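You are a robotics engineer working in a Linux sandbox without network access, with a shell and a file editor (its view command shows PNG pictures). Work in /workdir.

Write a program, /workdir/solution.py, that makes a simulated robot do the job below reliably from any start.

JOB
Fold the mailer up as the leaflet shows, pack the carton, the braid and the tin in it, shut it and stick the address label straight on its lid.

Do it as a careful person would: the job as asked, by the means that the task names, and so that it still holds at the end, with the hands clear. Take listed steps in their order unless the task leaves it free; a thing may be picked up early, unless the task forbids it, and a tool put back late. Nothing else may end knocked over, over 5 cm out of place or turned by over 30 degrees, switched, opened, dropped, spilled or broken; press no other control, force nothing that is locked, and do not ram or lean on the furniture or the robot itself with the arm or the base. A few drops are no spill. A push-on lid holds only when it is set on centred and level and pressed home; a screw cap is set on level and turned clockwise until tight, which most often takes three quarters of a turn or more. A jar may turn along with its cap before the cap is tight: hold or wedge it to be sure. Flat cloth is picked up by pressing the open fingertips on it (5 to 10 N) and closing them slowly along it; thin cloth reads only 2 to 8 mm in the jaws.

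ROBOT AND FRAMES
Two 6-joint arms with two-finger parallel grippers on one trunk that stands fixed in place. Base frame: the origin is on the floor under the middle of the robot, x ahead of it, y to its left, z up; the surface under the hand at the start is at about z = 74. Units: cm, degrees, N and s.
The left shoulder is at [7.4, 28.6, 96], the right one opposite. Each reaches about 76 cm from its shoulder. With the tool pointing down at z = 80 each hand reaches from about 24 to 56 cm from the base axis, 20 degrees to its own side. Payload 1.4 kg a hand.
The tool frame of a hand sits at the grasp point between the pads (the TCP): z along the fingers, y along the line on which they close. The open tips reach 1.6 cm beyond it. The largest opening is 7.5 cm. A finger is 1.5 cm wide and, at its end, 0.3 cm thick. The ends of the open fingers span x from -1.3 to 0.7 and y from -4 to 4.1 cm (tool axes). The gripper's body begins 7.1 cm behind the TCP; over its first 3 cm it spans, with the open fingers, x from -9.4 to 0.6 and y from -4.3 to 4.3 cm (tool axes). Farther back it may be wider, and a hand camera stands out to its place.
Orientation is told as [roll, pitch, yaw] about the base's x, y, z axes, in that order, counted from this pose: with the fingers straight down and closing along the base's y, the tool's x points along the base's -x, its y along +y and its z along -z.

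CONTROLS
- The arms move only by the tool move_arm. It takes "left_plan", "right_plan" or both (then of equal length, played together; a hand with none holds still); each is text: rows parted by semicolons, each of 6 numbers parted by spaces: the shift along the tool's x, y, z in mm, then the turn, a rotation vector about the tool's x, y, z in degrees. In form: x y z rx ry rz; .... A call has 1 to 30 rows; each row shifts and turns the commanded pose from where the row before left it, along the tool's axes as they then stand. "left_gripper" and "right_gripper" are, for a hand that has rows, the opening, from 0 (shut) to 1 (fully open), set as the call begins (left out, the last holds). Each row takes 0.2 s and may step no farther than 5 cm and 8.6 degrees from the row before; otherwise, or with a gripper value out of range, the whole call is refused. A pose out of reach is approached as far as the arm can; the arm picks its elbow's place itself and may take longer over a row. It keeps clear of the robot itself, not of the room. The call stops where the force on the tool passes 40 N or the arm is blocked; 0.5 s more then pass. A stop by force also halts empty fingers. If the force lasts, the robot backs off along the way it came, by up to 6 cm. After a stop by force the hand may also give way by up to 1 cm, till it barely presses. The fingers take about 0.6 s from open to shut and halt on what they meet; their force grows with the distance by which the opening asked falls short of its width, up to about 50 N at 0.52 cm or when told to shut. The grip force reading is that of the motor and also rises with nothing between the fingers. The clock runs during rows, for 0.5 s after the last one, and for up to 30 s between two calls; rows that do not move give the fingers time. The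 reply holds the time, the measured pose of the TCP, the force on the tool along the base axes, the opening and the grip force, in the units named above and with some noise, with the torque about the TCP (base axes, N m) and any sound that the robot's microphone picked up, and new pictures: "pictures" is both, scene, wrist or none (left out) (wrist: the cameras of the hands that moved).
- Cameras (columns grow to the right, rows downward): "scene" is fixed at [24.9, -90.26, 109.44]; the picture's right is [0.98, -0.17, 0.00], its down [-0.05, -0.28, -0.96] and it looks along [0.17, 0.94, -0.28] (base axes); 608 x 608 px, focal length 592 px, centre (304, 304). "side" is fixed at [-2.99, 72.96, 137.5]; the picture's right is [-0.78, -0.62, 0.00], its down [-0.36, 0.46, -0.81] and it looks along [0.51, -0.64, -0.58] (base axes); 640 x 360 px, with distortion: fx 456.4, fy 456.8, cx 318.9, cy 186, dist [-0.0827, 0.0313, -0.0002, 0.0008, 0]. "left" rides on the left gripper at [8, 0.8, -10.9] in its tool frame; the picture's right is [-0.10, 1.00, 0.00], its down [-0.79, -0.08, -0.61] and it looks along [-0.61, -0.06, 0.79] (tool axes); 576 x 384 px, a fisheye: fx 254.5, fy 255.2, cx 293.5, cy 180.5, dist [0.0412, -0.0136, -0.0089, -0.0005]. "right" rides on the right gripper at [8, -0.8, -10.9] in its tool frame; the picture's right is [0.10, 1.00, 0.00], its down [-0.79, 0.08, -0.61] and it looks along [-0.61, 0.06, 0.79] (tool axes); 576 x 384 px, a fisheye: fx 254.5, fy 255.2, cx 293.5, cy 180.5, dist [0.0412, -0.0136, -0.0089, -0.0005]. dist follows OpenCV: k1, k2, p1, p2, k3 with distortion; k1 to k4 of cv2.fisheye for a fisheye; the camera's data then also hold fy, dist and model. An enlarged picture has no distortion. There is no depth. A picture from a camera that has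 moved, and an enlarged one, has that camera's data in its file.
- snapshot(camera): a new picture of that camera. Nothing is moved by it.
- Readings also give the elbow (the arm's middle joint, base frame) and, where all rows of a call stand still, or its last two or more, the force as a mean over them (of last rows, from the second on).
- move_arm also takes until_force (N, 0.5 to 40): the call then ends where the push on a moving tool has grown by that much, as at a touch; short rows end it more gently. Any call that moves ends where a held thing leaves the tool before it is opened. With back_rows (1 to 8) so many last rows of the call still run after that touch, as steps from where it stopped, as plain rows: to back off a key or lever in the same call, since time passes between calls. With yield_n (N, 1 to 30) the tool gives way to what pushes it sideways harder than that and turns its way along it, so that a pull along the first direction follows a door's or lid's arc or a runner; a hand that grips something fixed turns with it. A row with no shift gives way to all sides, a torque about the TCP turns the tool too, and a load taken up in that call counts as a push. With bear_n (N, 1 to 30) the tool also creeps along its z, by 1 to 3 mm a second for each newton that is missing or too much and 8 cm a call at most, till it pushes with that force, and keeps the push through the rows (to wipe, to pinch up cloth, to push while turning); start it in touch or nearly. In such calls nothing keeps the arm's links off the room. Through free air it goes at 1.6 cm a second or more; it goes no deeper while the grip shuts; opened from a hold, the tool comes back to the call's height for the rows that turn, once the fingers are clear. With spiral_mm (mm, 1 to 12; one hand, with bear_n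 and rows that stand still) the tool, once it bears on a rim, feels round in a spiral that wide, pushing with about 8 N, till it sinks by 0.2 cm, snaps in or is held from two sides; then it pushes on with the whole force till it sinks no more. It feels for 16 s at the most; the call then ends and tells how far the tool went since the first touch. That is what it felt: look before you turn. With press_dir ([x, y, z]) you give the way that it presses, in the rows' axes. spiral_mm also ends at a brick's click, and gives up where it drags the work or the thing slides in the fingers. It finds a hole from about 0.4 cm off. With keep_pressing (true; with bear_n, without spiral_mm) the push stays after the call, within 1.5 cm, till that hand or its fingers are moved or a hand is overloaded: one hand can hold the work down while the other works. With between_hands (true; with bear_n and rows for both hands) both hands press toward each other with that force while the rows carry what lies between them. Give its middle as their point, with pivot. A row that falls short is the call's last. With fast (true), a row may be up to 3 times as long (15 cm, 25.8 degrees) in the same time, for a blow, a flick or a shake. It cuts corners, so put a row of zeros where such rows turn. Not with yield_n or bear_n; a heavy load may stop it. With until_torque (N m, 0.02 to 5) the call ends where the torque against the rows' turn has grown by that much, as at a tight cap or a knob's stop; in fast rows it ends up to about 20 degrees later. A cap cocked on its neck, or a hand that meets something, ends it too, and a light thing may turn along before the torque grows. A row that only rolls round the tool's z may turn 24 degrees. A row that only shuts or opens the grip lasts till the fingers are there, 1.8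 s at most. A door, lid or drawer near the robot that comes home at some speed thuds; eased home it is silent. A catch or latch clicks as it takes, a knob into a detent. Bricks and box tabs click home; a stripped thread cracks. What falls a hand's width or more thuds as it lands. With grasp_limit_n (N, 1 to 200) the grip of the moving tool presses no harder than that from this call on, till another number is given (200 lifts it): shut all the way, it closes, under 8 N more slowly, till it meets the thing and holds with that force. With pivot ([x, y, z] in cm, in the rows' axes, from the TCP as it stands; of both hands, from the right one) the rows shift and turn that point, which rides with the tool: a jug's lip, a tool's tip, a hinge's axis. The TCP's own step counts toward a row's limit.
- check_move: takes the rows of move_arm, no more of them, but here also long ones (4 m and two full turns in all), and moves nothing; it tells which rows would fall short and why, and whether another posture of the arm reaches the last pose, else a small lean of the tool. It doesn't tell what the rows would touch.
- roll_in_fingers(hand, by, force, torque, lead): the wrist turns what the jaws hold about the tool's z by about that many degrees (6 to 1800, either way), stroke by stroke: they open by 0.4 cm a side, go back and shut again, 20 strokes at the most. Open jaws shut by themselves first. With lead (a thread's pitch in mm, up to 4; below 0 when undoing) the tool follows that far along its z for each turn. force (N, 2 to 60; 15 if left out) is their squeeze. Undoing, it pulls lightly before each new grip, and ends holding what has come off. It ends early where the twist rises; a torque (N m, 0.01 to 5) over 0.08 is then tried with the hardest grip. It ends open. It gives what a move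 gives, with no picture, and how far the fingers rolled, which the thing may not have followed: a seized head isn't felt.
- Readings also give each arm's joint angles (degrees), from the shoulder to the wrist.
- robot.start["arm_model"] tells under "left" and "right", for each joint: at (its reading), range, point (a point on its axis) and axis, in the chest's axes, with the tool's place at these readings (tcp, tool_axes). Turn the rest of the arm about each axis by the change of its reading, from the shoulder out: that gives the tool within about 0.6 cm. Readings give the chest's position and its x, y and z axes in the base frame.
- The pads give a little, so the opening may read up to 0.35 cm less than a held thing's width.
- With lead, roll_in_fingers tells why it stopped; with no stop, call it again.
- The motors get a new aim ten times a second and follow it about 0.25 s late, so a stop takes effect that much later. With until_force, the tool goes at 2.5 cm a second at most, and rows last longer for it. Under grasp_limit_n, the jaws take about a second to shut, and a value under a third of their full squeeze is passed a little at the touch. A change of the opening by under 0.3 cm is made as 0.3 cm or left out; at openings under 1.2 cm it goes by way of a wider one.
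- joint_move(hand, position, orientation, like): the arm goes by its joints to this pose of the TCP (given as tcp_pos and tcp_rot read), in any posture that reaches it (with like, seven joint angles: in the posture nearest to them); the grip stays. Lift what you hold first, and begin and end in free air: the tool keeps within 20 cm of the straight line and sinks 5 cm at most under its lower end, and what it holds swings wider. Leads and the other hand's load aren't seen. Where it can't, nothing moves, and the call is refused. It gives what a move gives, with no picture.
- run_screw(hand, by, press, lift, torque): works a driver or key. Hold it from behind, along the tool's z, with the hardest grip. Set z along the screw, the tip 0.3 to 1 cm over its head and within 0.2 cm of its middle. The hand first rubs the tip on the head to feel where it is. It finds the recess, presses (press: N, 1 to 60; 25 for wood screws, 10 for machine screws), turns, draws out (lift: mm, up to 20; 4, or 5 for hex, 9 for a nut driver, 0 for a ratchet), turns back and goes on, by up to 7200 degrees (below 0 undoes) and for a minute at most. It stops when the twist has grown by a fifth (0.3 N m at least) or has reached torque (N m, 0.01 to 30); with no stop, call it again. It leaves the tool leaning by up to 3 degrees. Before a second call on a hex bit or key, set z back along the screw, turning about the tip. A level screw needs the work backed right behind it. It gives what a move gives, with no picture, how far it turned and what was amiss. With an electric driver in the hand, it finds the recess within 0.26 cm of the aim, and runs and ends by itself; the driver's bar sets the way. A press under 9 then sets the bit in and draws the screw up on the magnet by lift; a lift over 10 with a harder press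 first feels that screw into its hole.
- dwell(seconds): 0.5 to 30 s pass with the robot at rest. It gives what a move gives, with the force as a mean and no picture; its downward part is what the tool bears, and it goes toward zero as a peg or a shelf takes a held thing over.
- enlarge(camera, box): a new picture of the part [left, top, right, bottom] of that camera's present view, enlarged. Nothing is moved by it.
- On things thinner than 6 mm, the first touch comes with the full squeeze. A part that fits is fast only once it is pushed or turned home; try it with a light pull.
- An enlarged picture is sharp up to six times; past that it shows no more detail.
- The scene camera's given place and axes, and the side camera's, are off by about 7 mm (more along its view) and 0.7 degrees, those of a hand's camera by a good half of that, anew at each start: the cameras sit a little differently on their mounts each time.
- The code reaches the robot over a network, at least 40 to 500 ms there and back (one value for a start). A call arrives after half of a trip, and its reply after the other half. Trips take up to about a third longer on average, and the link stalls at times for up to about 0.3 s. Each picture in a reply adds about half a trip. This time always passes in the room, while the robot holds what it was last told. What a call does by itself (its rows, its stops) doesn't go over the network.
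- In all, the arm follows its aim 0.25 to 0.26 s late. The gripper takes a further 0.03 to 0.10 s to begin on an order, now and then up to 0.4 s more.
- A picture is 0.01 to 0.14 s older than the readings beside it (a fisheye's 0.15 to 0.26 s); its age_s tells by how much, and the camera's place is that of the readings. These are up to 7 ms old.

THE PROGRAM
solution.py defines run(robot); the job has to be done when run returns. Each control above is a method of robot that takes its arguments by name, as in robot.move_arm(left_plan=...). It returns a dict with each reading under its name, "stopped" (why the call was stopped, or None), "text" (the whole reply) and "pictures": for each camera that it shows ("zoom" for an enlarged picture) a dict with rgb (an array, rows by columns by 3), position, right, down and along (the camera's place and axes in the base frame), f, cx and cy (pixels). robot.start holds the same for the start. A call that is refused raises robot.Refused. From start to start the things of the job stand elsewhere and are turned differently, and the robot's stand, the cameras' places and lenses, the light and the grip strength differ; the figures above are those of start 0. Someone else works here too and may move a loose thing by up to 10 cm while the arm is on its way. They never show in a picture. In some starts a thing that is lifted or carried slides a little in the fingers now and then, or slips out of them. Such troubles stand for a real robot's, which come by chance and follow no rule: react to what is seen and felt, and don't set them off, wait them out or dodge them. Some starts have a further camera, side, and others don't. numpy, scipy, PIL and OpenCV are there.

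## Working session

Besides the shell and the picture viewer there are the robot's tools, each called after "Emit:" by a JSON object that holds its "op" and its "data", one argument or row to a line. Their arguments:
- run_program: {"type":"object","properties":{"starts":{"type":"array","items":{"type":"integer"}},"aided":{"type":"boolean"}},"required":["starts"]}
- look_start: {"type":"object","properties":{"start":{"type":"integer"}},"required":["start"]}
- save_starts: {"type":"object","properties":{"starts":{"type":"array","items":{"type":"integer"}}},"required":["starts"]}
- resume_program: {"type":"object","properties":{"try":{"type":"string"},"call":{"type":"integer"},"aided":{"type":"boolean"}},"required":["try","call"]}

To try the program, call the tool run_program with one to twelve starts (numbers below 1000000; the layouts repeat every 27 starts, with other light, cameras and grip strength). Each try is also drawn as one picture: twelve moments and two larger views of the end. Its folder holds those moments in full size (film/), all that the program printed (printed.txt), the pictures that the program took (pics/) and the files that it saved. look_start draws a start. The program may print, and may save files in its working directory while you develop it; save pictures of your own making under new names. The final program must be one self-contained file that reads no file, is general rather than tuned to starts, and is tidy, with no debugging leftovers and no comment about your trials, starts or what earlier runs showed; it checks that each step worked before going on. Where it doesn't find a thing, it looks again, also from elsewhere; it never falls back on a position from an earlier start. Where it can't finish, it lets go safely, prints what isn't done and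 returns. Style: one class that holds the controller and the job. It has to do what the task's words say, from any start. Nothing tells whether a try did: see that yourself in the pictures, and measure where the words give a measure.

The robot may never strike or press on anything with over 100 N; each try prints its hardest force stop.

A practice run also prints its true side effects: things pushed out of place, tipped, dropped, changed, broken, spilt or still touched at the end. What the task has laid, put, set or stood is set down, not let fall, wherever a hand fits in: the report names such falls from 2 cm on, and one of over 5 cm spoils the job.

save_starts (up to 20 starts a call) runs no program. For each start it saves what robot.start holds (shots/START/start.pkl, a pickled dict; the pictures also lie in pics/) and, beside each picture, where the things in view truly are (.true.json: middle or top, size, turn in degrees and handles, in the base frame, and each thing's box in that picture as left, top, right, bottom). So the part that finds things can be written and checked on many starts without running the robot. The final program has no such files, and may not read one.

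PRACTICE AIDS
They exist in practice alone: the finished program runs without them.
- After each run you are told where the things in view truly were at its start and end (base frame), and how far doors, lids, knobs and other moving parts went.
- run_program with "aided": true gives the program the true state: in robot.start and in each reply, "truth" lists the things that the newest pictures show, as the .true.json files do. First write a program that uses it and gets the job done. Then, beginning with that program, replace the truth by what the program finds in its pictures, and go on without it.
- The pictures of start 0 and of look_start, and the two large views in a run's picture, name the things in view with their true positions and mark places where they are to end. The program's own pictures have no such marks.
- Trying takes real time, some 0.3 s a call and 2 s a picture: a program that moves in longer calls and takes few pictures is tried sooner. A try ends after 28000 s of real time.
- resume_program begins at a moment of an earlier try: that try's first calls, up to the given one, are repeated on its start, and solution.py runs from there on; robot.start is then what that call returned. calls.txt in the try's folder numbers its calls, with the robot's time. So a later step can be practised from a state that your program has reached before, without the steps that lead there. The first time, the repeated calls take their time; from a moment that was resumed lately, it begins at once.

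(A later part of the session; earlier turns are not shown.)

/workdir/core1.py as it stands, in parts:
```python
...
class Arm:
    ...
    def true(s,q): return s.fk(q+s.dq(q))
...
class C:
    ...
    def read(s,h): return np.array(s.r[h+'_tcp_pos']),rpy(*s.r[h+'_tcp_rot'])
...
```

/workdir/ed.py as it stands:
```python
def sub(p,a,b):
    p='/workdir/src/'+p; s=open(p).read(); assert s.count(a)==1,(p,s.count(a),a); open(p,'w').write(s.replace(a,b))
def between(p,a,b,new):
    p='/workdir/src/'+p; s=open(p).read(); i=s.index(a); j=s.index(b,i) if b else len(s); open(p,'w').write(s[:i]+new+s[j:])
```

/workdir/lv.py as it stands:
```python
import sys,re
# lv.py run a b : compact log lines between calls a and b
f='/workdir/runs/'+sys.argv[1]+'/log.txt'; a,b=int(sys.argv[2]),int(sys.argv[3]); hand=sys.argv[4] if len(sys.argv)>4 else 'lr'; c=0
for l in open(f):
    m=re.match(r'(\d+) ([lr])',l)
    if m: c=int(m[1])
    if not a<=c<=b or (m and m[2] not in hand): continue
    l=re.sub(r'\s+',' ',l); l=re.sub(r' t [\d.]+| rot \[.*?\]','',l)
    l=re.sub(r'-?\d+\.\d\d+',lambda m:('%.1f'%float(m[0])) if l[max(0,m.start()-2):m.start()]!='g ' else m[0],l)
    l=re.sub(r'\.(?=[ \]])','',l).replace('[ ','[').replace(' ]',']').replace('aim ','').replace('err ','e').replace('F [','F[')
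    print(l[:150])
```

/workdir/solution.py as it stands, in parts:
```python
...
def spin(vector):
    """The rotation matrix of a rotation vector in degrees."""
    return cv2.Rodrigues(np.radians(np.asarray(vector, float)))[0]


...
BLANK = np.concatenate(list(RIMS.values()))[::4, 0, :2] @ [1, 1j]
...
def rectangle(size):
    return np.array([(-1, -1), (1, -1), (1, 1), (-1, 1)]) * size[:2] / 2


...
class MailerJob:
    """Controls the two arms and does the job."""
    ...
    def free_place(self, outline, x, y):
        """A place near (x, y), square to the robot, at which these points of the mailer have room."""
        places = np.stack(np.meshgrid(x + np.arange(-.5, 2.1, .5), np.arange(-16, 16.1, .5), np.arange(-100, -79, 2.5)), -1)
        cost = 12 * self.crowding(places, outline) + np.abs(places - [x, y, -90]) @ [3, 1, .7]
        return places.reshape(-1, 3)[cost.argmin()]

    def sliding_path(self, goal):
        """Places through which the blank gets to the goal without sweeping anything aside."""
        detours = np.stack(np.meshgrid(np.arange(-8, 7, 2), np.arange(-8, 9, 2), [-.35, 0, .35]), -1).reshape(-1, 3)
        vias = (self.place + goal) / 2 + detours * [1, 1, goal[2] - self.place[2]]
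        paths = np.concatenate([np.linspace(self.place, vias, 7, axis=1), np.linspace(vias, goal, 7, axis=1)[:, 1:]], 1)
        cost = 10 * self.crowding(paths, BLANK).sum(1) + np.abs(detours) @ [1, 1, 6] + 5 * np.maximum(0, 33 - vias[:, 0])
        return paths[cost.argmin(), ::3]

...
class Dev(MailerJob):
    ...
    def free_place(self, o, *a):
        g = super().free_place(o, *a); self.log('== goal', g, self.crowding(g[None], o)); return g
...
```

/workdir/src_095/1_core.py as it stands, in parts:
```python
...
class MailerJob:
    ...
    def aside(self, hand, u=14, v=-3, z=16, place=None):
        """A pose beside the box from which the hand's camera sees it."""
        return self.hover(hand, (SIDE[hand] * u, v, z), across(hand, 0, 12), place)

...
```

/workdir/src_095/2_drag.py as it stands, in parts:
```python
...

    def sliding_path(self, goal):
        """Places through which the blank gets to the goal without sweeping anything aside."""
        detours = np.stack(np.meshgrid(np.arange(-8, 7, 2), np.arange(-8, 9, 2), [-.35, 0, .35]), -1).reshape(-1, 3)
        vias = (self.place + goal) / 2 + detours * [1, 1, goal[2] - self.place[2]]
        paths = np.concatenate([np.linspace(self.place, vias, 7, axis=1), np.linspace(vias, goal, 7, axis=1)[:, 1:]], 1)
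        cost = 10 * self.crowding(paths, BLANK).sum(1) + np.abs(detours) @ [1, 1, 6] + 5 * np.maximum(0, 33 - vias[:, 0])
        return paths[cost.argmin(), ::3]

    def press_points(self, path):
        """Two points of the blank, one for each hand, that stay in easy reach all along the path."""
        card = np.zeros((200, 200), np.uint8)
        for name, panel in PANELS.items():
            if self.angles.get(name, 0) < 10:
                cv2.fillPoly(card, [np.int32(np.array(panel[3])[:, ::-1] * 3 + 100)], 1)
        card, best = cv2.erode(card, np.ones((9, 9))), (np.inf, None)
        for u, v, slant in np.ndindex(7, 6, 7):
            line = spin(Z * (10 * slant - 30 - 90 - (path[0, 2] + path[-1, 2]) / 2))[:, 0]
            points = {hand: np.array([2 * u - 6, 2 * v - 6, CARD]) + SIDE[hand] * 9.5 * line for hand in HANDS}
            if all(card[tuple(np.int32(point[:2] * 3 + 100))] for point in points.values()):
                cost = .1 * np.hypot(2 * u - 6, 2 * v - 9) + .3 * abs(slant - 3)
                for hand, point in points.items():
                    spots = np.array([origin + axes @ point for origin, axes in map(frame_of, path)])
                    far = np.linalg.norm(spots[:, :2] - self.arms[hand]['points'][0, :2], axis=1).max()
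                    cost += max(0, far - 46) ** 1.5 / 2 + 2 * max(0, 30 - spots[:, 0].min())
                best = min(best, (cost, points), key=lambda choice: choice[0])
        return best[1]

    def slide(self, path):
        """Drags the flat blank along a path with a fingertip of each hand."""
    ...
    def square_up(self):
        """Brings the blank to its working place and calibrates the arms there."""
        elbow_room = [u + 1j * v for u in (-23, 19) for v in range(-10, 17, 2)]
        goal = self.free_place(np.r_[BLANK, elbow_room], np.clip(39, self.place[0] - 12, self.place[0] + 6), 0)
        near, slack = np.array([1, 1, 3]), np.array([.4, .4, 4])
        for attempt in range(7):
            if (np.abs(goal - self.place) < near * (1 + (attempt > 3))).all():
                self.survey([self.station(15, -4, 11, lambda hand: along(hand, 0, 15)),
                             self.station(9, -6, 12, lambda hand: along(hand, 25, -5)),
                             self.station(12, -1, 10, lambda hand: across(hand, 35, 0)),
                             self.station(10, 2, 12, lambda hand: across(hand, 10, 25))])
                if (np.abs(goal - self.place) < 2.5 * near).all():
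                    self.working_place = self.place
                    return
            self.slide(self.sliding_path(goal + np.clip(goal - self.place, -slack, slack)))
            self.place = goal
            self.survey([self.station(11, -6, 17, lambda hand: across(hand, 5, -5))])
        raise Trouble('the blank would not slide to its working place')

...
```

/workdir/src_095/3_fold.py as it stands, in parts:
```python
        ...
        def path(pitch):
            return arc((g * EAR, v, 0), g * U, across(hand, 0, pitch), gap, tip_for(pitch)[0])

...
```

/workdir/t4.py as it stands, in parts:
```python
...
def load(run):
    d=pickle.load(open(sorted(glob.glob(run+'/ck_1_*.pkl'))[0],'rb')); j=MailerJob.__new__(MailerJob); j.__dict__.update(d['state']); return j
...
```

```bash
cd /workdir; python3 - <<'P'
import pickle,glob,numpy as np,re,json,os
for d in sorted(glob.glob('runs/0[89]*')):
    if not os.path.exists(d+'/kept.pkl'): continue
    try: K=pickle.load(open(d+'/kept.pkl','rb'))
    except Exception: continue
    last={}; ev=[]
    st=int(d.split('start')[1])%27
    for f in glob.glob(f'shots/{st}/pics/*.true.json'):
        J=json.load(open(f)); J=J if isinstance(J,list) else [v for v in J.values() if isinstance(v,list)][0]
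        for t in J:
            if isinstance(t,dict) and 'centre' in t: last[t['name']]=(0,np.array(t['centre']))
    for k in K:
        for t in k['truth'] or []:
            n=t['name']
            if n in('carton','braid','tin','order tray','label feeder','mailer') and 'centre' in t:
                c=np.array(t['centre'])
                if last.get(n) and np.linalg.norm(c-last[n][1])>2 and (n!='mailer') and (n in('order tray','label feeder') or c[1]<-18): ev.append('%s@%d-%d %s'%(n,last[n][0],k['call'],(c-last[n][1]).round(1)))
                last[n]=(k['call'],c)
    if ev: print(d[5:],ev)
print(last.keys())
P
ls runs/095_start605; tail -3 runs/095_start605/printed.txt
```

```text
081_start37 ['carton@270-275 [-3.3  4.1  9. ]', 'braid@290-295 [-10.6   5.2   9.1]', 'tin@310-315 [2.2 0.5 0. ]', 'tin@319-324 [2.3 0.4 0. ]', 'order tray@319-324 [2.  0.2 0. ]', 'tin@328-333 [2.2 0.4 0. ]', 'order tray@328-333 [2.2 0.1 0. ]', 'tin@337-342 [-26.1   5.4   8.9]']
081_start55 ['carton@237-242 [-18.2  13.    9.8]', 'braid@257-262 [-9.6 13.1  9.6]', 'tin@277-282 [-1.6 13.5  9.5]']
085_start68 ['carton@0-423 [-2.3 -5.7  0. ]', 'braid@0-423 [-3.5 -5.2  0. ]', 'tin@0-423 [-4.8 -4.7  0. ]']
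086_start68 ['carton@0-345 [-2.3 -5.7  0. ]', 'braid@0-345 [-3.5 -5.2  0. ]', 'tin@0-345 [-4.8 -4.7  0. ]']
090_start541 ['carton@275-280 [-19.   12.7   9.5]', 'braid@295-300 [-10.8  13.8   9.6]', 'tin@315-320 [-2.6 14.2  9.8]']
090_start542 ['carton@249-254 [4.6 4.7 9.3]', 'braid@269-274 [-3.4  8.3  9.6]', 'tin@289-294 [-10.3  11.8   9.6]']
090_start546 ['carton@233-238 [4.  8.6 9.4]', 'braid@253-258 [-4.5  8.5  9.7]', 'tin@273-278 [-12.9   8.5   9.7]']
090_start547 ['carton@229-234 [-0.6  4.4  9.4]', 'braid@249-254 [7.7 4.1 9.7]', 'braid@255-260 [ -0.9   8.1 -10.1]', 'braid@267-272 [ 0.8 -8.1 10.2]', 'tin@289-294 [15.5  6.   9.5]']
090_start555 ['carton@328-333 [-15.2   6.9   9. ]', 'braid@348-353 [-7.2  7.5  9.6]', 'tin@368-373 [1.1 8.2 9.6]']
090_start564 ['carton@240-245 [-9.9  6.6  9.5]', 'braid@260-265 [-1.7  8.9  9.7]', 'tin@280-285 [ 5.9 11.4  9.6]']
090_start566 ['carton@230-235 [3.  8.7 9.5]', 'braid@250-255 [-5.1  9.7  9.7]', 'tin@270-275 [-13.   10.5   9.4]']
092_start581 ['carton@0-52 [-0.1 -4.4  0. ]', 'braid@0-52 [-0.6 -4.2  0. ]', 'tin@0-52 [-1.1 -3.9  0. ]', 'order tray@0-232 [-0.6 -4.3  0. ]', 'carton@236-241 [-6.8 24.1  9.5]', 'braid@256-261 [-9.6 16.5  9.4]', 'tin@276-281 [-13.    8.8   9.8]']
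092_start585 ['carton@249-254 [5.6 3.6 9.4]', 'braid@269-274 [-2.2  3.7  9.4]', 'tin@289-294 [-10.5   4.2   9.3]']
092_start586 ['carton@289-294 [-2.9 14.1  9.4]', 'braid@309-314 [-9.9 17.9  9.4]', 'tin@329-334 [-17.1  22.1   9.5]']
095_start605 ['carton@302-307 [ 2.6 14.8  9.1]', 'braid@322-327 [-5.9 15.3  9.6]', 'tin@342-347 [-14.   16.    9.3]']
095_start607 ['carton@266-271 [3.4 3.5 9.6]', 'braid@286-291 [-4.7  5.5  9.7]', 'tin@306-311 [-12.2   7.7   9.3]']
095_start609 ['carton@234-239 [-19.    7.2   9.5]', 'braid@254-259 [-11.    7.9   9. ]', 'tin@274-279 [-2.4  8.2  9.5]']
095_start612 ['carton@239-244 [4.9 3.4 9.7]', 'braid@259-264 [-3.2  3.8  9.8]', 'tin@279-284 [-11.1   3.9   9.4]']
095_start613 ['carton@245-250 [-3.2 13.7  9.4]', 'braid@265-270 [-10.7  18.    9.5]', 'tin@285-290 [-17.1  21.9   9.4]']
095_start616 ['carton@272-277 [-11.7  13.1   9.2]', 'braid@292-297 [-20.   16.5   9.6]', 'tin@312-317 [-27.4  19.5   9.6]']
dict_keys(['mailer', 'carton', 'braid', 'tin', 'address label', 'mailer left front ear', 'mailer front wall', 'mailer left outer wall', 'mailer left wall top', 'mailer left inner wall', 'mailer right front ear', 'mailer right inner wall', 'mailer left back ear', 'mailer back wall', 'mailer right outer wall', 'label feeder', 'order tray'])
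calls.txt
ck_0_16.1_0.pkl
ck_10_435.6_0.pkl
ck_11_452.4_0.pkl
ck_12_550.7_0.pkl
ck_13_565.0_0.pkl
ck_14_695.1_0.pkl
ck_15_736.4_0.pkl
ck_16_755.8_0.pkl
ck_17_781.2_0.pkl
ck_18_873.4_0.pkl
ck_1_76.1_0.pkl
ck_2_109.2_0.pkl
ck_3_141.9_0.pkl
ck_4_214.5_0.pkl
ck_5_239.7_0.pkl
ck_6_266.1_0.pkl
ck_7_307.2_0.pkl
ck_8_323.9_0.pkl
ck_9_420.5_0.pkl
film
film.png
kept.pkl
log.txt
pics
printed.txt
solution.py
```

```bash
cd /workdir; python3 lv.py 092_start581 0 40 | grep -vE "view|^ T" | cut -c1-170; grep -E "^   T" runs/092_start581/log.txt | head -24 | uniq -f2; python3 - <<'P'
import json,glob
for f in glob.glob('shots/14/pics/*scene.true.json'):
    J=json.load(open(f)); J=J if isinstance(J,list) else [v for v in J.values() if isinstance(v,list)][0]
    for t in J:
        if t['name'] in('mailer','order tray','label feeder'): print(t)
P
```

```text
== look_around from call 0 real 0 
1 l [-20.7 32.5 24.2] e[0.1 0.1 0.1] F[-2 -4 -3] g 7.5 0.1 
1 r [22.9 33.0 24.6] e[-0.0 0.1 0.1] F[1 -2 -1] g 7.5 0.2 
2 l [-13 30 25] e[0.1 0.1 -0.0] F[-3 -4 -2] g 7.5 0.2 
2 r [13 30 25] e[-0.1 0.0 0.1] F[1 -0 0] g 7.5 0.0 
5 l [-20 36 20] e[-0.1 -0.1 -0.1] F[0 -1 0] g 7.5 0.2 
5 r [20 36 20] e[0.2 -0.0 -0.0] F[-3 2 1] g 7.5 0.0 
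8 l [-24 33 21] e[-0.1 0.0 0.0] F[0 2 1] g 7.5 0.0 
8 r [24 33 21] e[0.1 -0.0 -0.0] F[0 -3 -1] g 7.5 0.1 
== cal 6 0.8 [0.3 -0.1 -0.4 -0.7 0.3 -1.0 -0.2 0.0 0.5 -0.2 0.3 0.0 0.1 0.2 0.4 0.5 -0.1 -0.2 0.4] [0.3 -0.4 -0.2 1.5 0.7 -0.5 0.2 0.2 0.0 0.3 0.0 -0.
== edge 33 
== things [49.2 -33] [62.2 43.2] 
== square_up from call 11 real 16 
== goal [39 1 -90] [0] 
12 l [-11.2 8.0 1.3] e[-0.1 -0.1 0.0] F[-0 0 2] g 0.0 39.7 
12 r [-0.8 -8.0 1.3] e[0.1 0.2 0.2] F[-3 -6 1] g 0.0 39.4 
13 l [-11.2 8.0 0.2] e[-0.2 0.5 -0.0] F[5 -3 14] g 0.0 39.3 
13 r [-0.8 -8.0 0.2] e[-0.5 -0.1 -0.3] F[6 -4 15] g 0.0 39.7 
14 l [-7.1 5.7 0.2] e[-0.6 0.1 -0.0] F[-3 9 15] g 0.0 39.1 
14 r [-16.3 -10.9 0.2] e[-0.4 0.0 -0.2] F[1 7 19] g 0.0 39.2 
15 l [-7.1 5.7 8.3] e[-0.2 0.1 -0.2] F[0 1 -2] g 0.0 39.4 
15 r [-16.3 -10.9 8.3] e[-0.0 0.1 -0.1] F[-0 -0 -2] g 0.0 38.9 
16 l [-11 -6 17] e[0.1 0.1 0.1] F[2 5 0] g 7.45 0.1 
16 r [11 -6 17] e[-0.2 -0.0 -0.1] F[0 0 -2] g 7.5 0.1 
== cal 2 1.0 [0.2 -0.0 -0.5 -0.8 0.4 -1.2 -0.3 0.0 0.5 -0.1 0.3 0 0.1 0.2 0.4 0.5 -0.1 -0.2 0.4] [0.4 -0.3 -0.1 1.3 0.7 -0.2 0.2 0.2 0.0 0.3 0 -0.3 0.
19 l [-9.5 2.8 1.3] e[0.0 -0.1 0.1] F[1 0 2] g 0.0 38.8 
19 r [9.5 1.2 1.3] e[0.1 0 0.1] F[1 -2 1] g 0.0 39.5 
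20 l [-9.5 2.8 0.2] e[-0.7 -0.5 -0.2] F[5 7 21] g 0.0 39.0 
20 r [9.5 1.2 0.2] e[-0.3 -0.5 -0.3] F[7 -0 11] g 0.0 39.7 
21 l [-8.3 3.2 0.2] e[0.8 0.6 0.1] F[-6 -5 7] g 0.0 39.0 
21 r [9.3 -4.0 0.2] e[0.4 -0.5 -0.2] F[-6 -1 13] g 0.0 39.6 
22 l [-8.3 3.2 8.3] e[-0.1 -0.3 -0.1] F[-1 -2 -2] g 0.0 38.7 
22 r [9.3 -4.0 8.3] e[0.0 0.1 -0.1] F[-1 5 -1] g 0.0 39.3 
23 l [-11 -6 17] e[0.1 -0.0 -0.0] F[2 4 1] g 7.5 0.1 
23 r [11 -6 17] e[0.1 0.1 -0.1] F[0 0 -3] g 7.47 0.1 
== cal 2 1.1 [0.2 0.0 -0.5 -0.9 0.4 -1.2 -0.3 0.0 0.5 -0.1 0.3 0.0 0.1 0.2 0.4 0.5 -0.1 -0.2 0.4] [0.3 -0.4 -0.1 1.4 0.8 -0.1 0.2 0.2 0.0 0.3 -0 -0.3 
26 l [-15 -4 11] e[-0.1 -0.3 -0.1] F[2 4 -1] g 7.5 0.0 
26 r [15 -4 11] e[-0.0 -0.1 -0.0] F[-2 3 -1] g 7.47 0.0 
29 l [-9 -6 12] e[-0.0 -0.0 0.1] F[2 2 0] g 7.5 0.0 
29 r [9 -6 12] e[0.1 0.1 0.1] F[1 -3 1] g 7.47 0.1 
32 l [-12 -1 10] e[-0.1 -0.1 -0] F[-0 2 1] g 7.5 0.0 
32 r [12 -1 10] e[0.0 -0.0 0.1] F[-1 0 2] g 7.47 0.1 
35 l [-10 2 12] e[0.1 -0.1 0.0] F[1 4 -0] g 7.5 0.1 
35 r [10 2 12] e[0.0 -0.1 -0.1] F[1 -1 -2] g 7.47 0.1 
== cal 8 1.0 [-0.1 -0.1 -0.4 -0.9 0.6 -1.5 -0.3 0.0 0.5 -0.1 0.3 0.1 0.1 0.2 0.4 0.5 -0.0 -0.5 0.3] [0.2 -0.3 0.1 1.2 1.0 -0.4 0.2 0.2 -0.0 0.2 0.1 -0
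== job.crease_back_ear('right') from call 38 real 110 
39 l [-2.5 7.5 1.3] e[0.1 0.1 -0.0] F[0 -1 1] g 0.0 35.3 
40 l [-2.5 7.5 -0.1] e[0.2 -0.0 0.4] F[-1 -2 4] g 0.0 35.6 
   T 3  [[50.5, 2.5, 74.1], -32.0, 0]
   T 17  [[41.0, 1.1, 74.2], -77.0, 0]
   T 24  [[38.2, 0.9, 74.2], -90.0, 0]
   T 49 rbe=172.0 [[38.1, 0.5, 74.2], -90.0, 0]
   T 52 rbe=91.5 [[38.1, 0.5, 74.2], -90.0, 0]
   T 65 lbe=172.0 rbe=91.5 [[38.1, 1.0, 74.2], -90.0, 0]
   T 68 lbe=92.1 rbe=91.5 [[38.1, 0.9, 74.2], -90.0, 0]
{'name': 'mailer', 'centre': [50.5, 2.5, 74.1], 'size': [18.6, 10.3, 0.3], 'yaw': -32.0, 'tilt': 0, 'foot_top_z': [74.0, 74.3], 'box': [265, 309, 372, 348]}
{'name': 'order tray', 'centre': [48.5, -34.0, 74.6], 'size': [15.0, 27.0, 1.2], 'yaw': -25.0, 'tilt': 0, 'foot_top_z': [74.0, 75.2], 'box': [236, 378, 402, 520]}
{'name': 'label feeder', 'centre': [58.5, 37.7, 77.7], 'size': [12.0, 11.8, 7.5], 'yaw': -85.0, 'tilt': 0, 'foot_top_z': [74.0, 81.5], 'box': [312, 234, 367, 278]}
```

View /workdir/runs/092_start581/film.png

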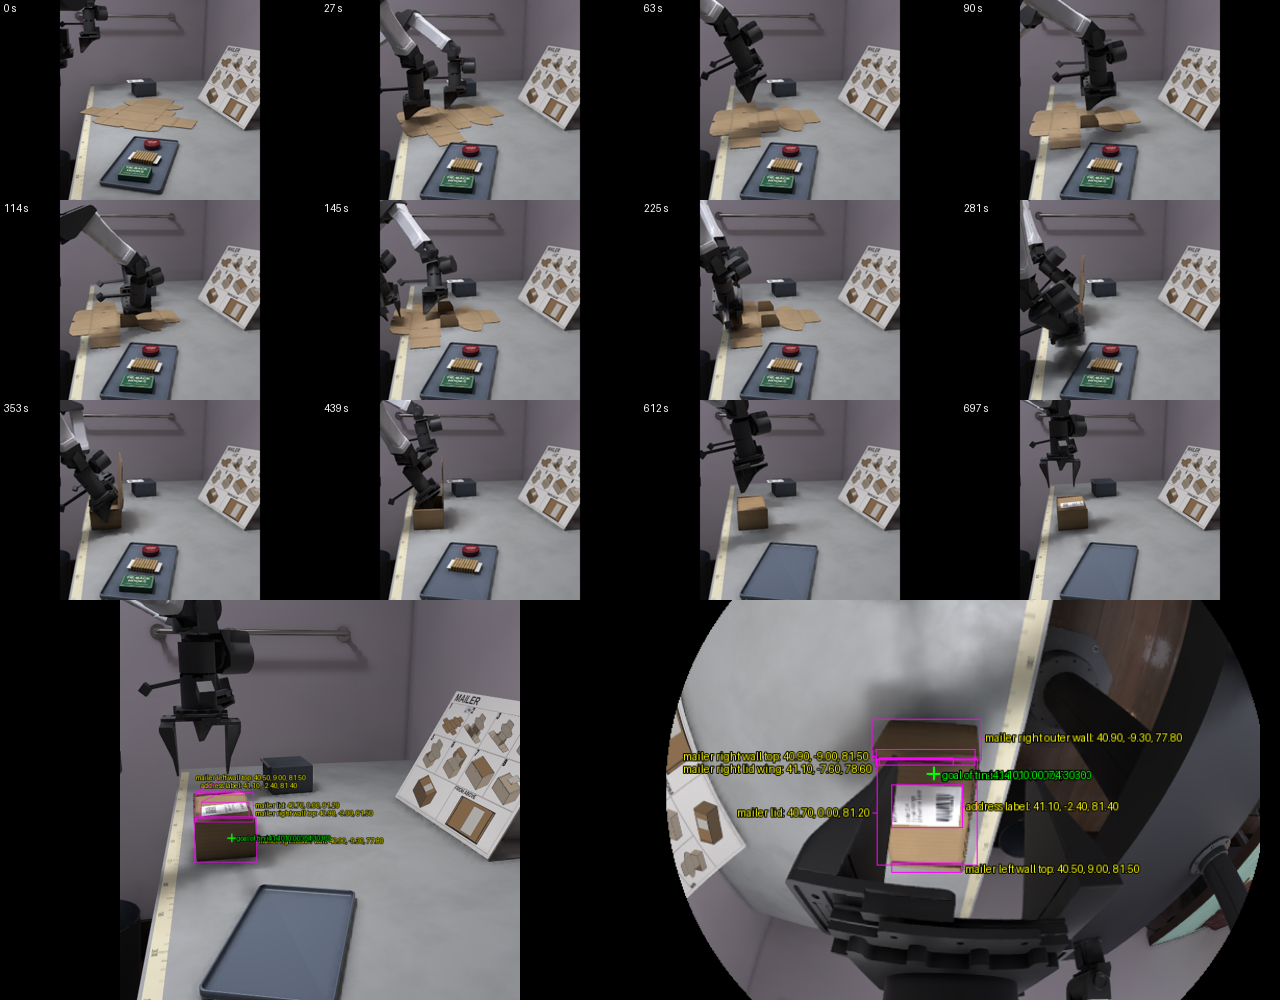

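```bash
cd /workdir; export OMP_NUM_THREADS=1 OPENBLAS_NUM_THREADS=1; cat > t9.py <<'P'
import sys,pickle,glob,json
exec(open('solution.py').read())
def things(l):
    T={}
    for f in glob.glob(f'shots/{l}/pics/*.true.json'):
        J=json.load(open(f)); J=J if isinstance(J,list) else [v for v in J.values() if isinstance(v,list)][0]
        for t in J: T[t['name']]=t
    return T
def poly(t): return rectangle(np.array(t['size']))@spin(Z*t['yaw'])[:2,:2].T+t['centre'][:2]
def depth(job,places,P):
    sp=(places[:,:2]@[1,1j])[:,None]+np.exp(1j*np.radians(places[:,2:]))*BLANK
    return np.array([max(cv2.pointPolygonTest(np.float32(P),(z.real,z.imag),True) for z in row) for row in sp])
def setup(l):
    class R: start=pickle.load(open(f'shots/{l}/start.pkl','rb'))
    job=MailerJob(R); T=things(l); job.place=np.array(T['mailer']['centre'][:2]+[T['mailer']['yaw']]); job.tray,job.feeder=poly(T['order tray']),poly(T['label feeder'])
    return job
if __name__=='__main__':
  for l in range(27):
    try: job=setup(l)
    except KeyError as e: print(l,'no',e); continue
    elbow_room = [u + 1j * v for u in (-23, 19) for v in range(-10, 17, 2)]
    goal = job.free_place(np.r_[BLANK, elbow_room], np.clip(39, job.place[0] - 12, job.place[0] + 6), 0)
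    slack=np.array([.4,.4,4]); path=job.sliding_path(goal + np.clip(goal - job.place, -slack, slack))
    fine=np.concatenate([np.linspace(a,b,4,endpoint=False) for a,b in zip(path,path[1:])]+[path[-1:]])
    print(l,job.place,'via',path[len(path)//2].round(0),goal,'tray %.1f feeder %.1f'%(depth(job,fine,job.tray).max(),depth(job,fine,job.feeder).max()))
d=pickle.load(open(glob.glob('runs/092_start581/ck_0_*')[0],'rb'))['state']; job=setup(14); print(job.tray, d['tray'].tolist())
P
python3 t9.py
```

```text
0 no 'label feeder'
1 no 'order tray'
2 no 'label feeder'
3 [  37.     0.9 -111. ] via [ 38.   1. -98.] [ 39.   1. -90.] tray -1.1 feeder -10.5
4 no 'label feeder'
5 no 'order tray'
6 no 'label feeder'
7 no 'order tray'
8 [  45.6   -2.4 -133. ] via [  42.   -5. -110.] [ 39.  -4. -90.] tray -5.7 feeder -1.8
9 [  42.6   -3.6 -108. ] via [ 41.  -3. -97.] [ 39.   -2.5 -90. ] tray -6.5 feeder -1.9
10 no 'order tray'
11 [  42.    -1.5 -145. ] via [  40.   -1. -116.] [ 39.  -1. -90.] tray -7.2 feeder -1.8
12 no 'order tray'
13 no 'order tray'
14 [ 50.5   2.5 -32. ] via [ 45.  10. -85.] [ 39.    1.5 -90. ] tray -1.0 feeder -1.7
15 [ 47.8   5.3 -64. ] via [ 43.   4. -79.] [ 39.    3.5 -90. ] tray -0.8 feeder -11.5
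16 [ 43.4  -3.7 -81. ] via [ 41.  -3. -88.] [ 39.   -2.5 -90. ] tray -5.9 feeder -5.0
17 [ 40.7  -9.7 -37. ] via [ 40.  -2. -66.] [ 39.  -2. -90.] tray -1.3 feeder -1.8
18 [ 44.4  11.9 -68. ] via [ 42.  10. -81.] [ 39.    9.5 -90. ] tray -0.8 feeder -9.6
19 no 'order tray'
20 no 'label feeder'
21 no 'order tray'
22 no 'order tray'
23 [  45.7   10.2 -104. ] via [ 42.   9. -95.] [ 39.    7.5 -90. ] tray -0.8 feeder -5.3
24 [ 42.9   9.5 -86. ] via [ 41.   4. -90.] [ 39.   3. -90.] tray -1.1 feeder -0.9
25 no 'order tray'
26 no 'label feeder'
[[ 36.   -43.07]
 [ 49.59 -49.4 ]
 [ 61.   -24.93]
 [ 47.41 -18.6 ]] [[37.0, -41.5], [38.0, -39.0], [42.0, -30.0], [44.5, -24.5], [47.0, -19.5], [47.5, -19.0], [48.5, -19.0], [53.0, -21.0], [59.5, -24.0], [60.5, -24.5], [60.5, -26.0], [60.0, -27.5], [56.0, -37.0], [54.5, -40.5], [51.0, -48.0], [50.0, -49.0], [49.0, -49.0], [39.0, -44.5], [37.0, -43.5]]
```

```bash
cd /workdir; for d in runs/089* runs/09[025]*; do echo -n "${d:5} "; sed -n '1,/== job.crease_back/p' $d/log.txt | grep -E "^   T|== goal" | uniq -f2 | sed -E 's/ +T [0-9]+ +//; s/\[\[//; s/, 74..\], / /; s/, 0\]//; s/\.0$//; s/== goal//; s/ +/ /g' | tr '\n' '|'; echo; done
```

```text
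089_start304  [ 39. 1.5 -90. ] [0.]|
089_start333  [ 39. -2.5 -90. ] [0.]|
089_start366  [ 39. 4. -90.] [0.]|
089_start394  [ 39. -2.5 -90. ] [0.]|
089_start422  [ 39. -1. -90.] [0.]|
089_start450  [ 39. 11.5 -90. ] [0.]|
089_start478  [ 39. 0. -90.] [0.]|
089_start507  [ 37.75 7. -90. ] [0.12]|
090_start541 45.6, -3.5 -109| [ 39. 0. -90.] [0.]|39.1, -0.5 -97|39.2, -1.0 -88|39.1, -0.7 -91|
090_start542 39.3, 2.9 -25| [ 39. 10.5 -90. ] [0.]|37.9, 9.8 -73|37.7, 10.2 -85|37.5, 9.7 -87|37.6, 9.8 -88|
090_start546 37.8, 10.0 -97| [ 39. 3.5 -90. ] [0.]|38.6, 3.9 -90|
090_start547 33.7, 1.6 -82| [ 39. 1.5 -90. ] [0.]|39.1, 1.3 -88|
090_start555 47.8, 5.3 -64| [ 39. 4. -90.] [0.]|40.8, 4.4 -79|40.5, 4.0 -90|
090_start564 42.9, 9.5 -86| [ 39. 3. -90.] [0.]|39.2, 4.4 -91|38.4, 2.9 -88|
090_start565 41.9, 16.8 -74| [ 39. 12. -90.] [0.]|38.6, 13.1 -88|
090_start566 34.0, -6.8 -52| [ 39. 0. -90.] [0.]|38.5, 0.3 -89|
092_start578 42.0, -1.5 -145| [ 39. -0.5 -90. ] [0.]|38.4, -1.1 -107|38.8, -0.5 -94|38.8, -0.5 -93|
092_start581 50.5, 2.5 -32| [ 39. 1. -90.] [0.]|41.0, 1.1 -77|38.2, 0.9 -90|
092_start582 47.8, 5.3 -64| [ 39. 3.5 -90. ] [0.]|38.4, 4.6 -82|38.9, 3.6 -92|
092_start585 44.4, 11.9 -68| [ 39. 9.5 -90. ] [0.]|39.0, 10.2 -84|38.6, 9.5 -90|
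092_start586 41.7, -7.9 -116| [ 39. 0. -90.] [0.]|39.0, -1.4 -92|38.8, 0.0 -89|
092_start589 42.4, -17.4 -111| [ 39. -5. -90.] [0.]|38.5, -7.5 -93|39.2, -5.1 -88|
095_start605 42.0, -1.5 -145| [ 39. -0.5 -90. ] [0.]|38.4, -1.3 -109|37.9, -0.5 -97|38.5, -0.6 -93|
095_start607 42.8, 3.0 -132| [ 39. 0. -90.] [0.]|38.5, -0.1 -98|39.1, 0.0 -90|
095_start609 47.8, 5.3 -64| [ 39. 3.5 -90. ] [0.]|39.6, 4.7 -78|38.3, 3.7 -91|
095_start612 44.4, 11.9 -68| [ 39. 10. -90.] [0.]|39.6, 10.5 -84|38.7, 10.0 -89|
095_start613 41.7, -7.9 -116| [ 39. 0. -90.] [0.]|39.2, -2.6 -94|38.6, 0.1 -88|
095_start616 42.4, -17.4 -111| [ 39. -5. -90.] [0.]|38.4, -7.1 -93|39.1, -5.0 -88|
```

```bash
cd /workdir; head -30 mock.py | cut -c1-260
```

```text
"""kinematic mock: catches python errors and unreachable poses"""
from dv import truth
import pickle,sys
exec(open('solution.py').read())
class Mock:
    Refused=RuntimeError
    def __init__(s,st): s.start=st; s.r={k:v for k,v in st.items() if k not in('pictures','arm_model')}; s.t=0; s.trace=[]
    def move_arm(s,**k):
        for h in HANDS:
            if h+'_gripper' in k: assert 0<=k[h+'_gripper']<=1; s.r[h+'_finger_gap']=k[h+'_gripper']*7.5
        P={}
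        for h in HANDS:
            p=np.array(s.r[h+'_tcp_pos']); R=Rotation.from_euler('xyz',s.r[h+'_tcp_rot'],degrees=True).as_matrix()*[-1,1,-1]; P[h]=[(p,R)]
            if h+'_plan' not in k: continue
            rows=np.array([r.split() for r in k[h+'_plan'].split(';')],float); n=len(rows); q=np.array(s.r[h+'_joint angles'])[JOINTS]
            assert n<=30 and np.linalg.norm(rows[:,:3],axis=1).max()<=50 and np.linalg.norm(rows[:,3:],axis=1).max()<=8.6,rows
            for r in rows: p=p+R@r[:3]/10; R=R@spin(r[3:]); P[h].append((p,R)); q=s.job.inverse(h,p,R,q)[0]
            s.r[h+'_tcp_pos']=list(p); s.r[h+'_tcp_rot']=list(Rotation.from_matrix(R*[-1,1,-1]).as_euler('xyz',degrees=True)); s.r[h+'_joint angles']=list(np.insert(q,2,0))
        s.t+=.2*n+.5; s.r['t']=round(s.t,1); s.r['text']=''; s.trace.append((P,{h:s.r[h+'_finger_gap'] for h in HANDS},s.job.place.copy(),dict(s.job.angles),[f'{f.name}:{f.lineno}' for f in traceback.extract_stack() if f.filename=='<string>' and f.name not in(
    def dwell(s,**k): return dict(s.r)
for _n in dir(Dev):
    if _n[0]=='x': setattr(MailerJob,_n,getattr(Dev,_n))
def rect(c,sz,yaw): return np.array([np.array(c)[:2]+(spin(Z*yaw)@[a*sz[0]/2,b*sz[1]/2,0])[:2] for a,b in ((1,1),(1,-1),(-1,-1),(-1,1))])
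class MJ(MailerJob):
    def peek(s,*a): pass
    def zoom(s,*a,**k): pass
    def log(s,*a): pass
    def zoomb(s,*a): pass
    def view(s,h): return None
    def survey(s,stations):
```

```bash
cd /workdir; export OMP_NUM_THREADS=1 OPENBLAS_NUM_THREADS=1; sed -n 30,70p mock.py | grep -n -i -E "tray|feeder|truth" | cut -c1-400; grep -n -A8 "def truth" dv.py | cut -c1-250
```

```text
10:    def sight_good(s,name,near=0): t=s.T[name]; return np.r_[t['centre'][:2],t['yaw']+90 if name!='tin' else 0],TRAY
25:    st=pickle.load(open(f'shots/{n}/start.pkl','rb')); r=Mock(st); j=MJ(r); r.job=j; T=truth(n); m=T['mailer']; l=T['address label']; tr=T.get('order tray')
28:    j.tray=rect(tr['centre'],(15,27),tr['yaw']); j.feeder=rect(l['centre']+spin(Z*l['yaw'])@[0,4.05,0],(12,11.8),l['yaw']); j.place=np.array([*m['centre'][:2],m['yaw']]); j.T=T
25:def truth(s):
26-    T={}
27-    for f in glob.glob(f'shots/{s}/pics/*.true.json'):
28-        for t in json.load(open(f))['things']: T[t['name']]=t
29-    return T
30-def rect(c,centre,yaw,z,ur,vr,ppc=20):
31-    u=np.arange(ur[0],ur[1],1/ppc); v=np.arange(vr[1],vr[0],-1/ppc)
32-    U,V=np.meshgrid(u,v); a=np.radians(yaw)
33-    P=np.stack([centre[0]+U*np.cos(a)-V*np.sin(a),centre[1]+U*np.sin(a)+V*np.cos(a),U*0+z],-1)
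```

```bash
cd /workdir; export OMP_NUM_THREADS=1 OPENBLAS_NUM_THREADS=1; sed -n 55,57p mock.py | cut -c1-300; python3 - <<'P'
from ed import *
between('2_drag.py','    def sliding_path','    def press_points','''    def sliding_path(self, goal):
        """Places through which the blank gets toward the goal without sweeping anything aside.

        The blank may turn less than the fingers do; the path ends early where that would be a risk.
        """
        detours = np.stack(np.meshgrid(np.arange(-8, 7, 2), np.arange(-8, 9, 2), [-.35, 0, .35]), -1).reshape(-1, 3)
        vias = (self.place + goal) / 2 + detours * [1, 1, goal[2] - self.place[2]]
        paths = np.concatenate([np.linspace(self.place, vias, 7, axis=1), np.linspace(vias, goal, 7, axis=1)[:, 1:]], 1)
        crowding, lagging = (self.crowding(paths - lag * (paths - self.place) * Z, BLANK) for lag in (0, .5))
        cost = 10 * (crowding.sum(1) + lagging[:, :7].sum(1)) + np.abs(detours) @ [1, 1, 6] + 5 * np.maximum(0, 33 - vias[:, 0])
        best = cost.argmin()
        safe = np.maximum.accumulate(lagging[best])[::3] < crowding[best].max() + 1
        return paths[best, ::3][:max(3, safe.sum())]

''')
sub('2_drag.py','''            self.slide(self.sliding_path(goal + np.clip(goal - self.place, -slack, slack)))
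            self.place = goal
''','''            path = self.sliding_path(goal + np.clip(goal - self.place, -slack, slack))
            self.slide(path)
            self.place = path[-1]
''')
sub('2_drag.py','''        for attempt in range(7):
            if (np.abs(goal - self.place) < near * (1 + (attempt > 3))).all():''','''        for attempt in range(9):
            if (np.abs(goal - self.place) < near * (1 + (attempt > 4))).all():''')
P
./b.sh "$(cat stages1.txt)"; python3 - <<'P'
s=open('t9.py').read()
s=s[:s.index('def setup')]+'''def setup(l):
    class R: start=pickle.load(open(f'shots/{l}/start.pkl','rb'))
    job=MailerJob(R); T=things(l); job.place=np.array(T['mailer']['centre'][:2]+[T['mailer']['yaw']]); lb=T['address label']
    tr=T.get('order tray') or dict(centre=T['braid']['centre'],yaw=T['braid']['yaw']+4)
    job.tray=poly(dict(tr,size=[15,27])); job.feeder=poly(dict(centre=list(np.array(lb['centre'])+spin(Z*lb['yaw'])@[0,4.05,0]),size=[12,11.8],yaw=lb['yaw']))
    return job
for l in range(27):
  out=[]
  for lag in (0,.25,.5):
    job=setup(l); start=job.place.copy()
    elbow_room = [u + 1j * v for u in (-23, 19) for v in range(-10, 17, 2)]
    goal = job.free_place(np.r_[BLANK, elbow_room], np.clip(39, job.place[0] - 12, job.place[0] + 6), 0)
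    slack=np.array([.4,.4,4]); D=[-9,-9]; n=0
    for a in range(9):
        if (np.abs(goal - job.place) < np.array([1,1,3])*(1+(a>4))).all(): break
        path=job.sliding_path(goal + np.clip(goal - job.place, -slack, slack)); n+=1
        job.press_points(path)['left']
        path=path-lag*(path-job.place)*Z
        fine=np.concatenate([np.linspace(a,b,4,endpoint=False) for a,b in zip(path,path[1:])]+[path[-1:]])
        D=np.maximum(D,[depth(job,fine,job.tray).max(),depth(job,fine,job.feeder).max()]); job.place=path[-1]
    out.append('n%d t%.1f f%.1f'%(n,*D))
  print(l,start,goal,' | '.join(out))
'''
open('t9.py','w').write(s)
P
python3 t9.py
```

```text
    if tr is None:
        cs=np.array([T[k]['centre'] for k in ('carton','braid','tin') if k in T]); d=cs[0]-cs[-1]; tr=dict(centre=cs.mean(0),yaw=np.degrees(np.arctan2(d[1],d[0]))+90)
    j.tray=rect(tr['centre'],(15,27),tr['yaw']); j.feeder=rect(l['centre']+spin(Z*l['yaw'])@[0,4.05,0],(12,11.8),l['yaw']); j.place=np.array([*m['centre'][:2],m['yaw']]); j.T=T
0 [ 38.9   1.  -22. ] [ 39.   5. -90.] n3 t-0.6 f-5.6 | n4 t-0.9 f-4.5 | n5 t-0.4 f-2.8
1 [  45.6   -3.5 -109. ] [ 39.   0. -90.] n5 t-0.6 f-9.0 | n1 t-0.6 f-9.0 | n2 t-0.6 f-9.0
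2 [ 39.3   2.9 -25. ] [ 39.   9. -90.] n5 t-0.8 f-3.0 | n2 t-0.8 f-2.9 | n4 t-0.8 f-3.0
3 [  37.     0.9 -111. ] [ 39.   1. -90.] n5 t-1.0 f-9.0 | n1 t-1.1 f-9.0 | n2 t-1.0 f-9.0
4 [  48.9   12.1 -124. ] [ 39.   4. -90.] n5 t-0.7 f-2.8 | n2 t-0.9 f-3.0 | n3 t-0.4 f-2.9
5 [ 40.5   5.3 -93. ] [ 39.   3. -90.] n5 t-0.8 f-0.6 | n1 t-0.8 f-0.6 | n1 t-0.7 f-0.6
6 [ 37.8  10.  -97. ] [ 39.    3.5 -90. ] n5 t-0.7 f-0.4 | n1 t-0.6 f-0.4 | n1 t-0.6 f-0.4
7 [ 33.7   1.6 -82. ] [ 39.    1.5 -90. ] n5 t-1.2 f-4.8 | n1 t-1.2 f-4.9 | n1 t-1.2 f-4.9
8 [  45.6   -2.4 -133. ] [ 39.  -4. -90.] n5 t-0.9 f-0.8 | n2 t-4.9 f-1.7 | n3 t-2.9 f-1.0
9 [  42.6   -3.6 -108. ] [ 39.   -2.5 -90. ] n5 t-6.5 f-1.9 | n1 t-6.5 f-1.8 | n2 t-6.5 f-1.8
10 [ 45.7  12.  -77. ] [ 39.    9.5 -90. ] n5 t-0.6 f-4.7 | n1 t-0.6 f-5.1 | n2 t-0.7 f-5.2
11 [  42.    -1.5 -145. ] [ 39.  -1. -90.] n5 t-7.2 f-1.8 | n2 t-7.2 f-1.9 | n4 t-7.2 f-1.9
12 [ 34.4  -2.3 -75. ] [ 39.   0. -90.] n5 t-6.9 f-1.9 | n1 t-6.9 f-1.7 | n2 t-6.9 f-2.0
13 [  42.8    3.  -132. ] [ 39.   0. -90.] n5 t-2.5 f-1.9 | n2 t-2.4 f-2.5 | n3 t-2.6 f-1.5
14 [ 50.5   2.5 -32. ] [ 39.    1.5 -90. ] n2 t0.4 f-1.6 | n2 t0.5 f-1.6 | n4 t0.2 f-1.6
15 [ 47.8   5.3 -64. ] [ 39.    3.5 -90. ] n5 t-0.8 f-9.0 | n2 t-0.9 f-9.0 | n3 t-0.9 f-9.0
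16 [ 43.4  -3.7 -81. ] [ 39.   -2.5 -90. ] n5 t-5.9 f-5.1 | n1 t-5.9 f-5.4 | n1 t-5.9 f-5.8
17 [ 40.7  -9.7 -37. ] [ 39.  -2. -90.] n5 t-0.8 f-1.7 | n2 t-1.1 f-2.6 | n4 t-1.0 f-2.7
18 [ 44.4  11.9 -68. ] [ 39.    9.5 -90. ] n5 t-0.8 f-9.0 | n1 t-1.0 f-9.0 | n2 t-1.0 f-9.0
19 [  41.7   -7.8 -116. ] [ 39.   0. -90.] n5 t-1.3 f-6.3 | n2 t-1.3 f-6.1 | n3 t-1.3 f-5.2
20 [ 46.2   2.9 -68. ] [ 39.   0. -90.] n5 t-2.3 f-9.0 | n1 t-2.3 f-9.0 | n2 t-2.4 f-9.0
21 [  32.2    7.2 -104. ] [ 38.2   7.5 -90. ] n5 t-1.0 f-2.1 | n1 t-1.3 f-1.6 | n2 t-1.1 f-1.9
22 [  42.3  -17.4 -111. ] [ 39.   -6.5 -90. ] n5 t-1.6 f-1.8 | n1 t-1.6 f-2.4 | n2 t-1.6 f-1.3
23 [  45.7   10.2 -104. ] [ 39.    7.5 -90. ] n5 t-0.8 f-5.3 | n1 t-0.9 f-5.3 | n2 t-0.7 f-5.3
24 [ 42.9   9.5 -86. ] [ 39.   3. -90.] n5 t-1.1 f-0.9 | n1 t-0.9 f-0.9 | n1 t-0.8 f-0.9
25 [ 41.9  16.8 -74. ] [ 39.  10. -90.] n5 t-0.9 f-5.1 | n1 t-0.7 f-5.1 | n2 t-1.4 f-5.1
26 [ 34.   -6.8 -52. ] [ 39.   0. -90.] n5 t-7.4 f-2.4 | n2 t-7.6 f-3.2 | n3 t-7.6 f-2.7
```

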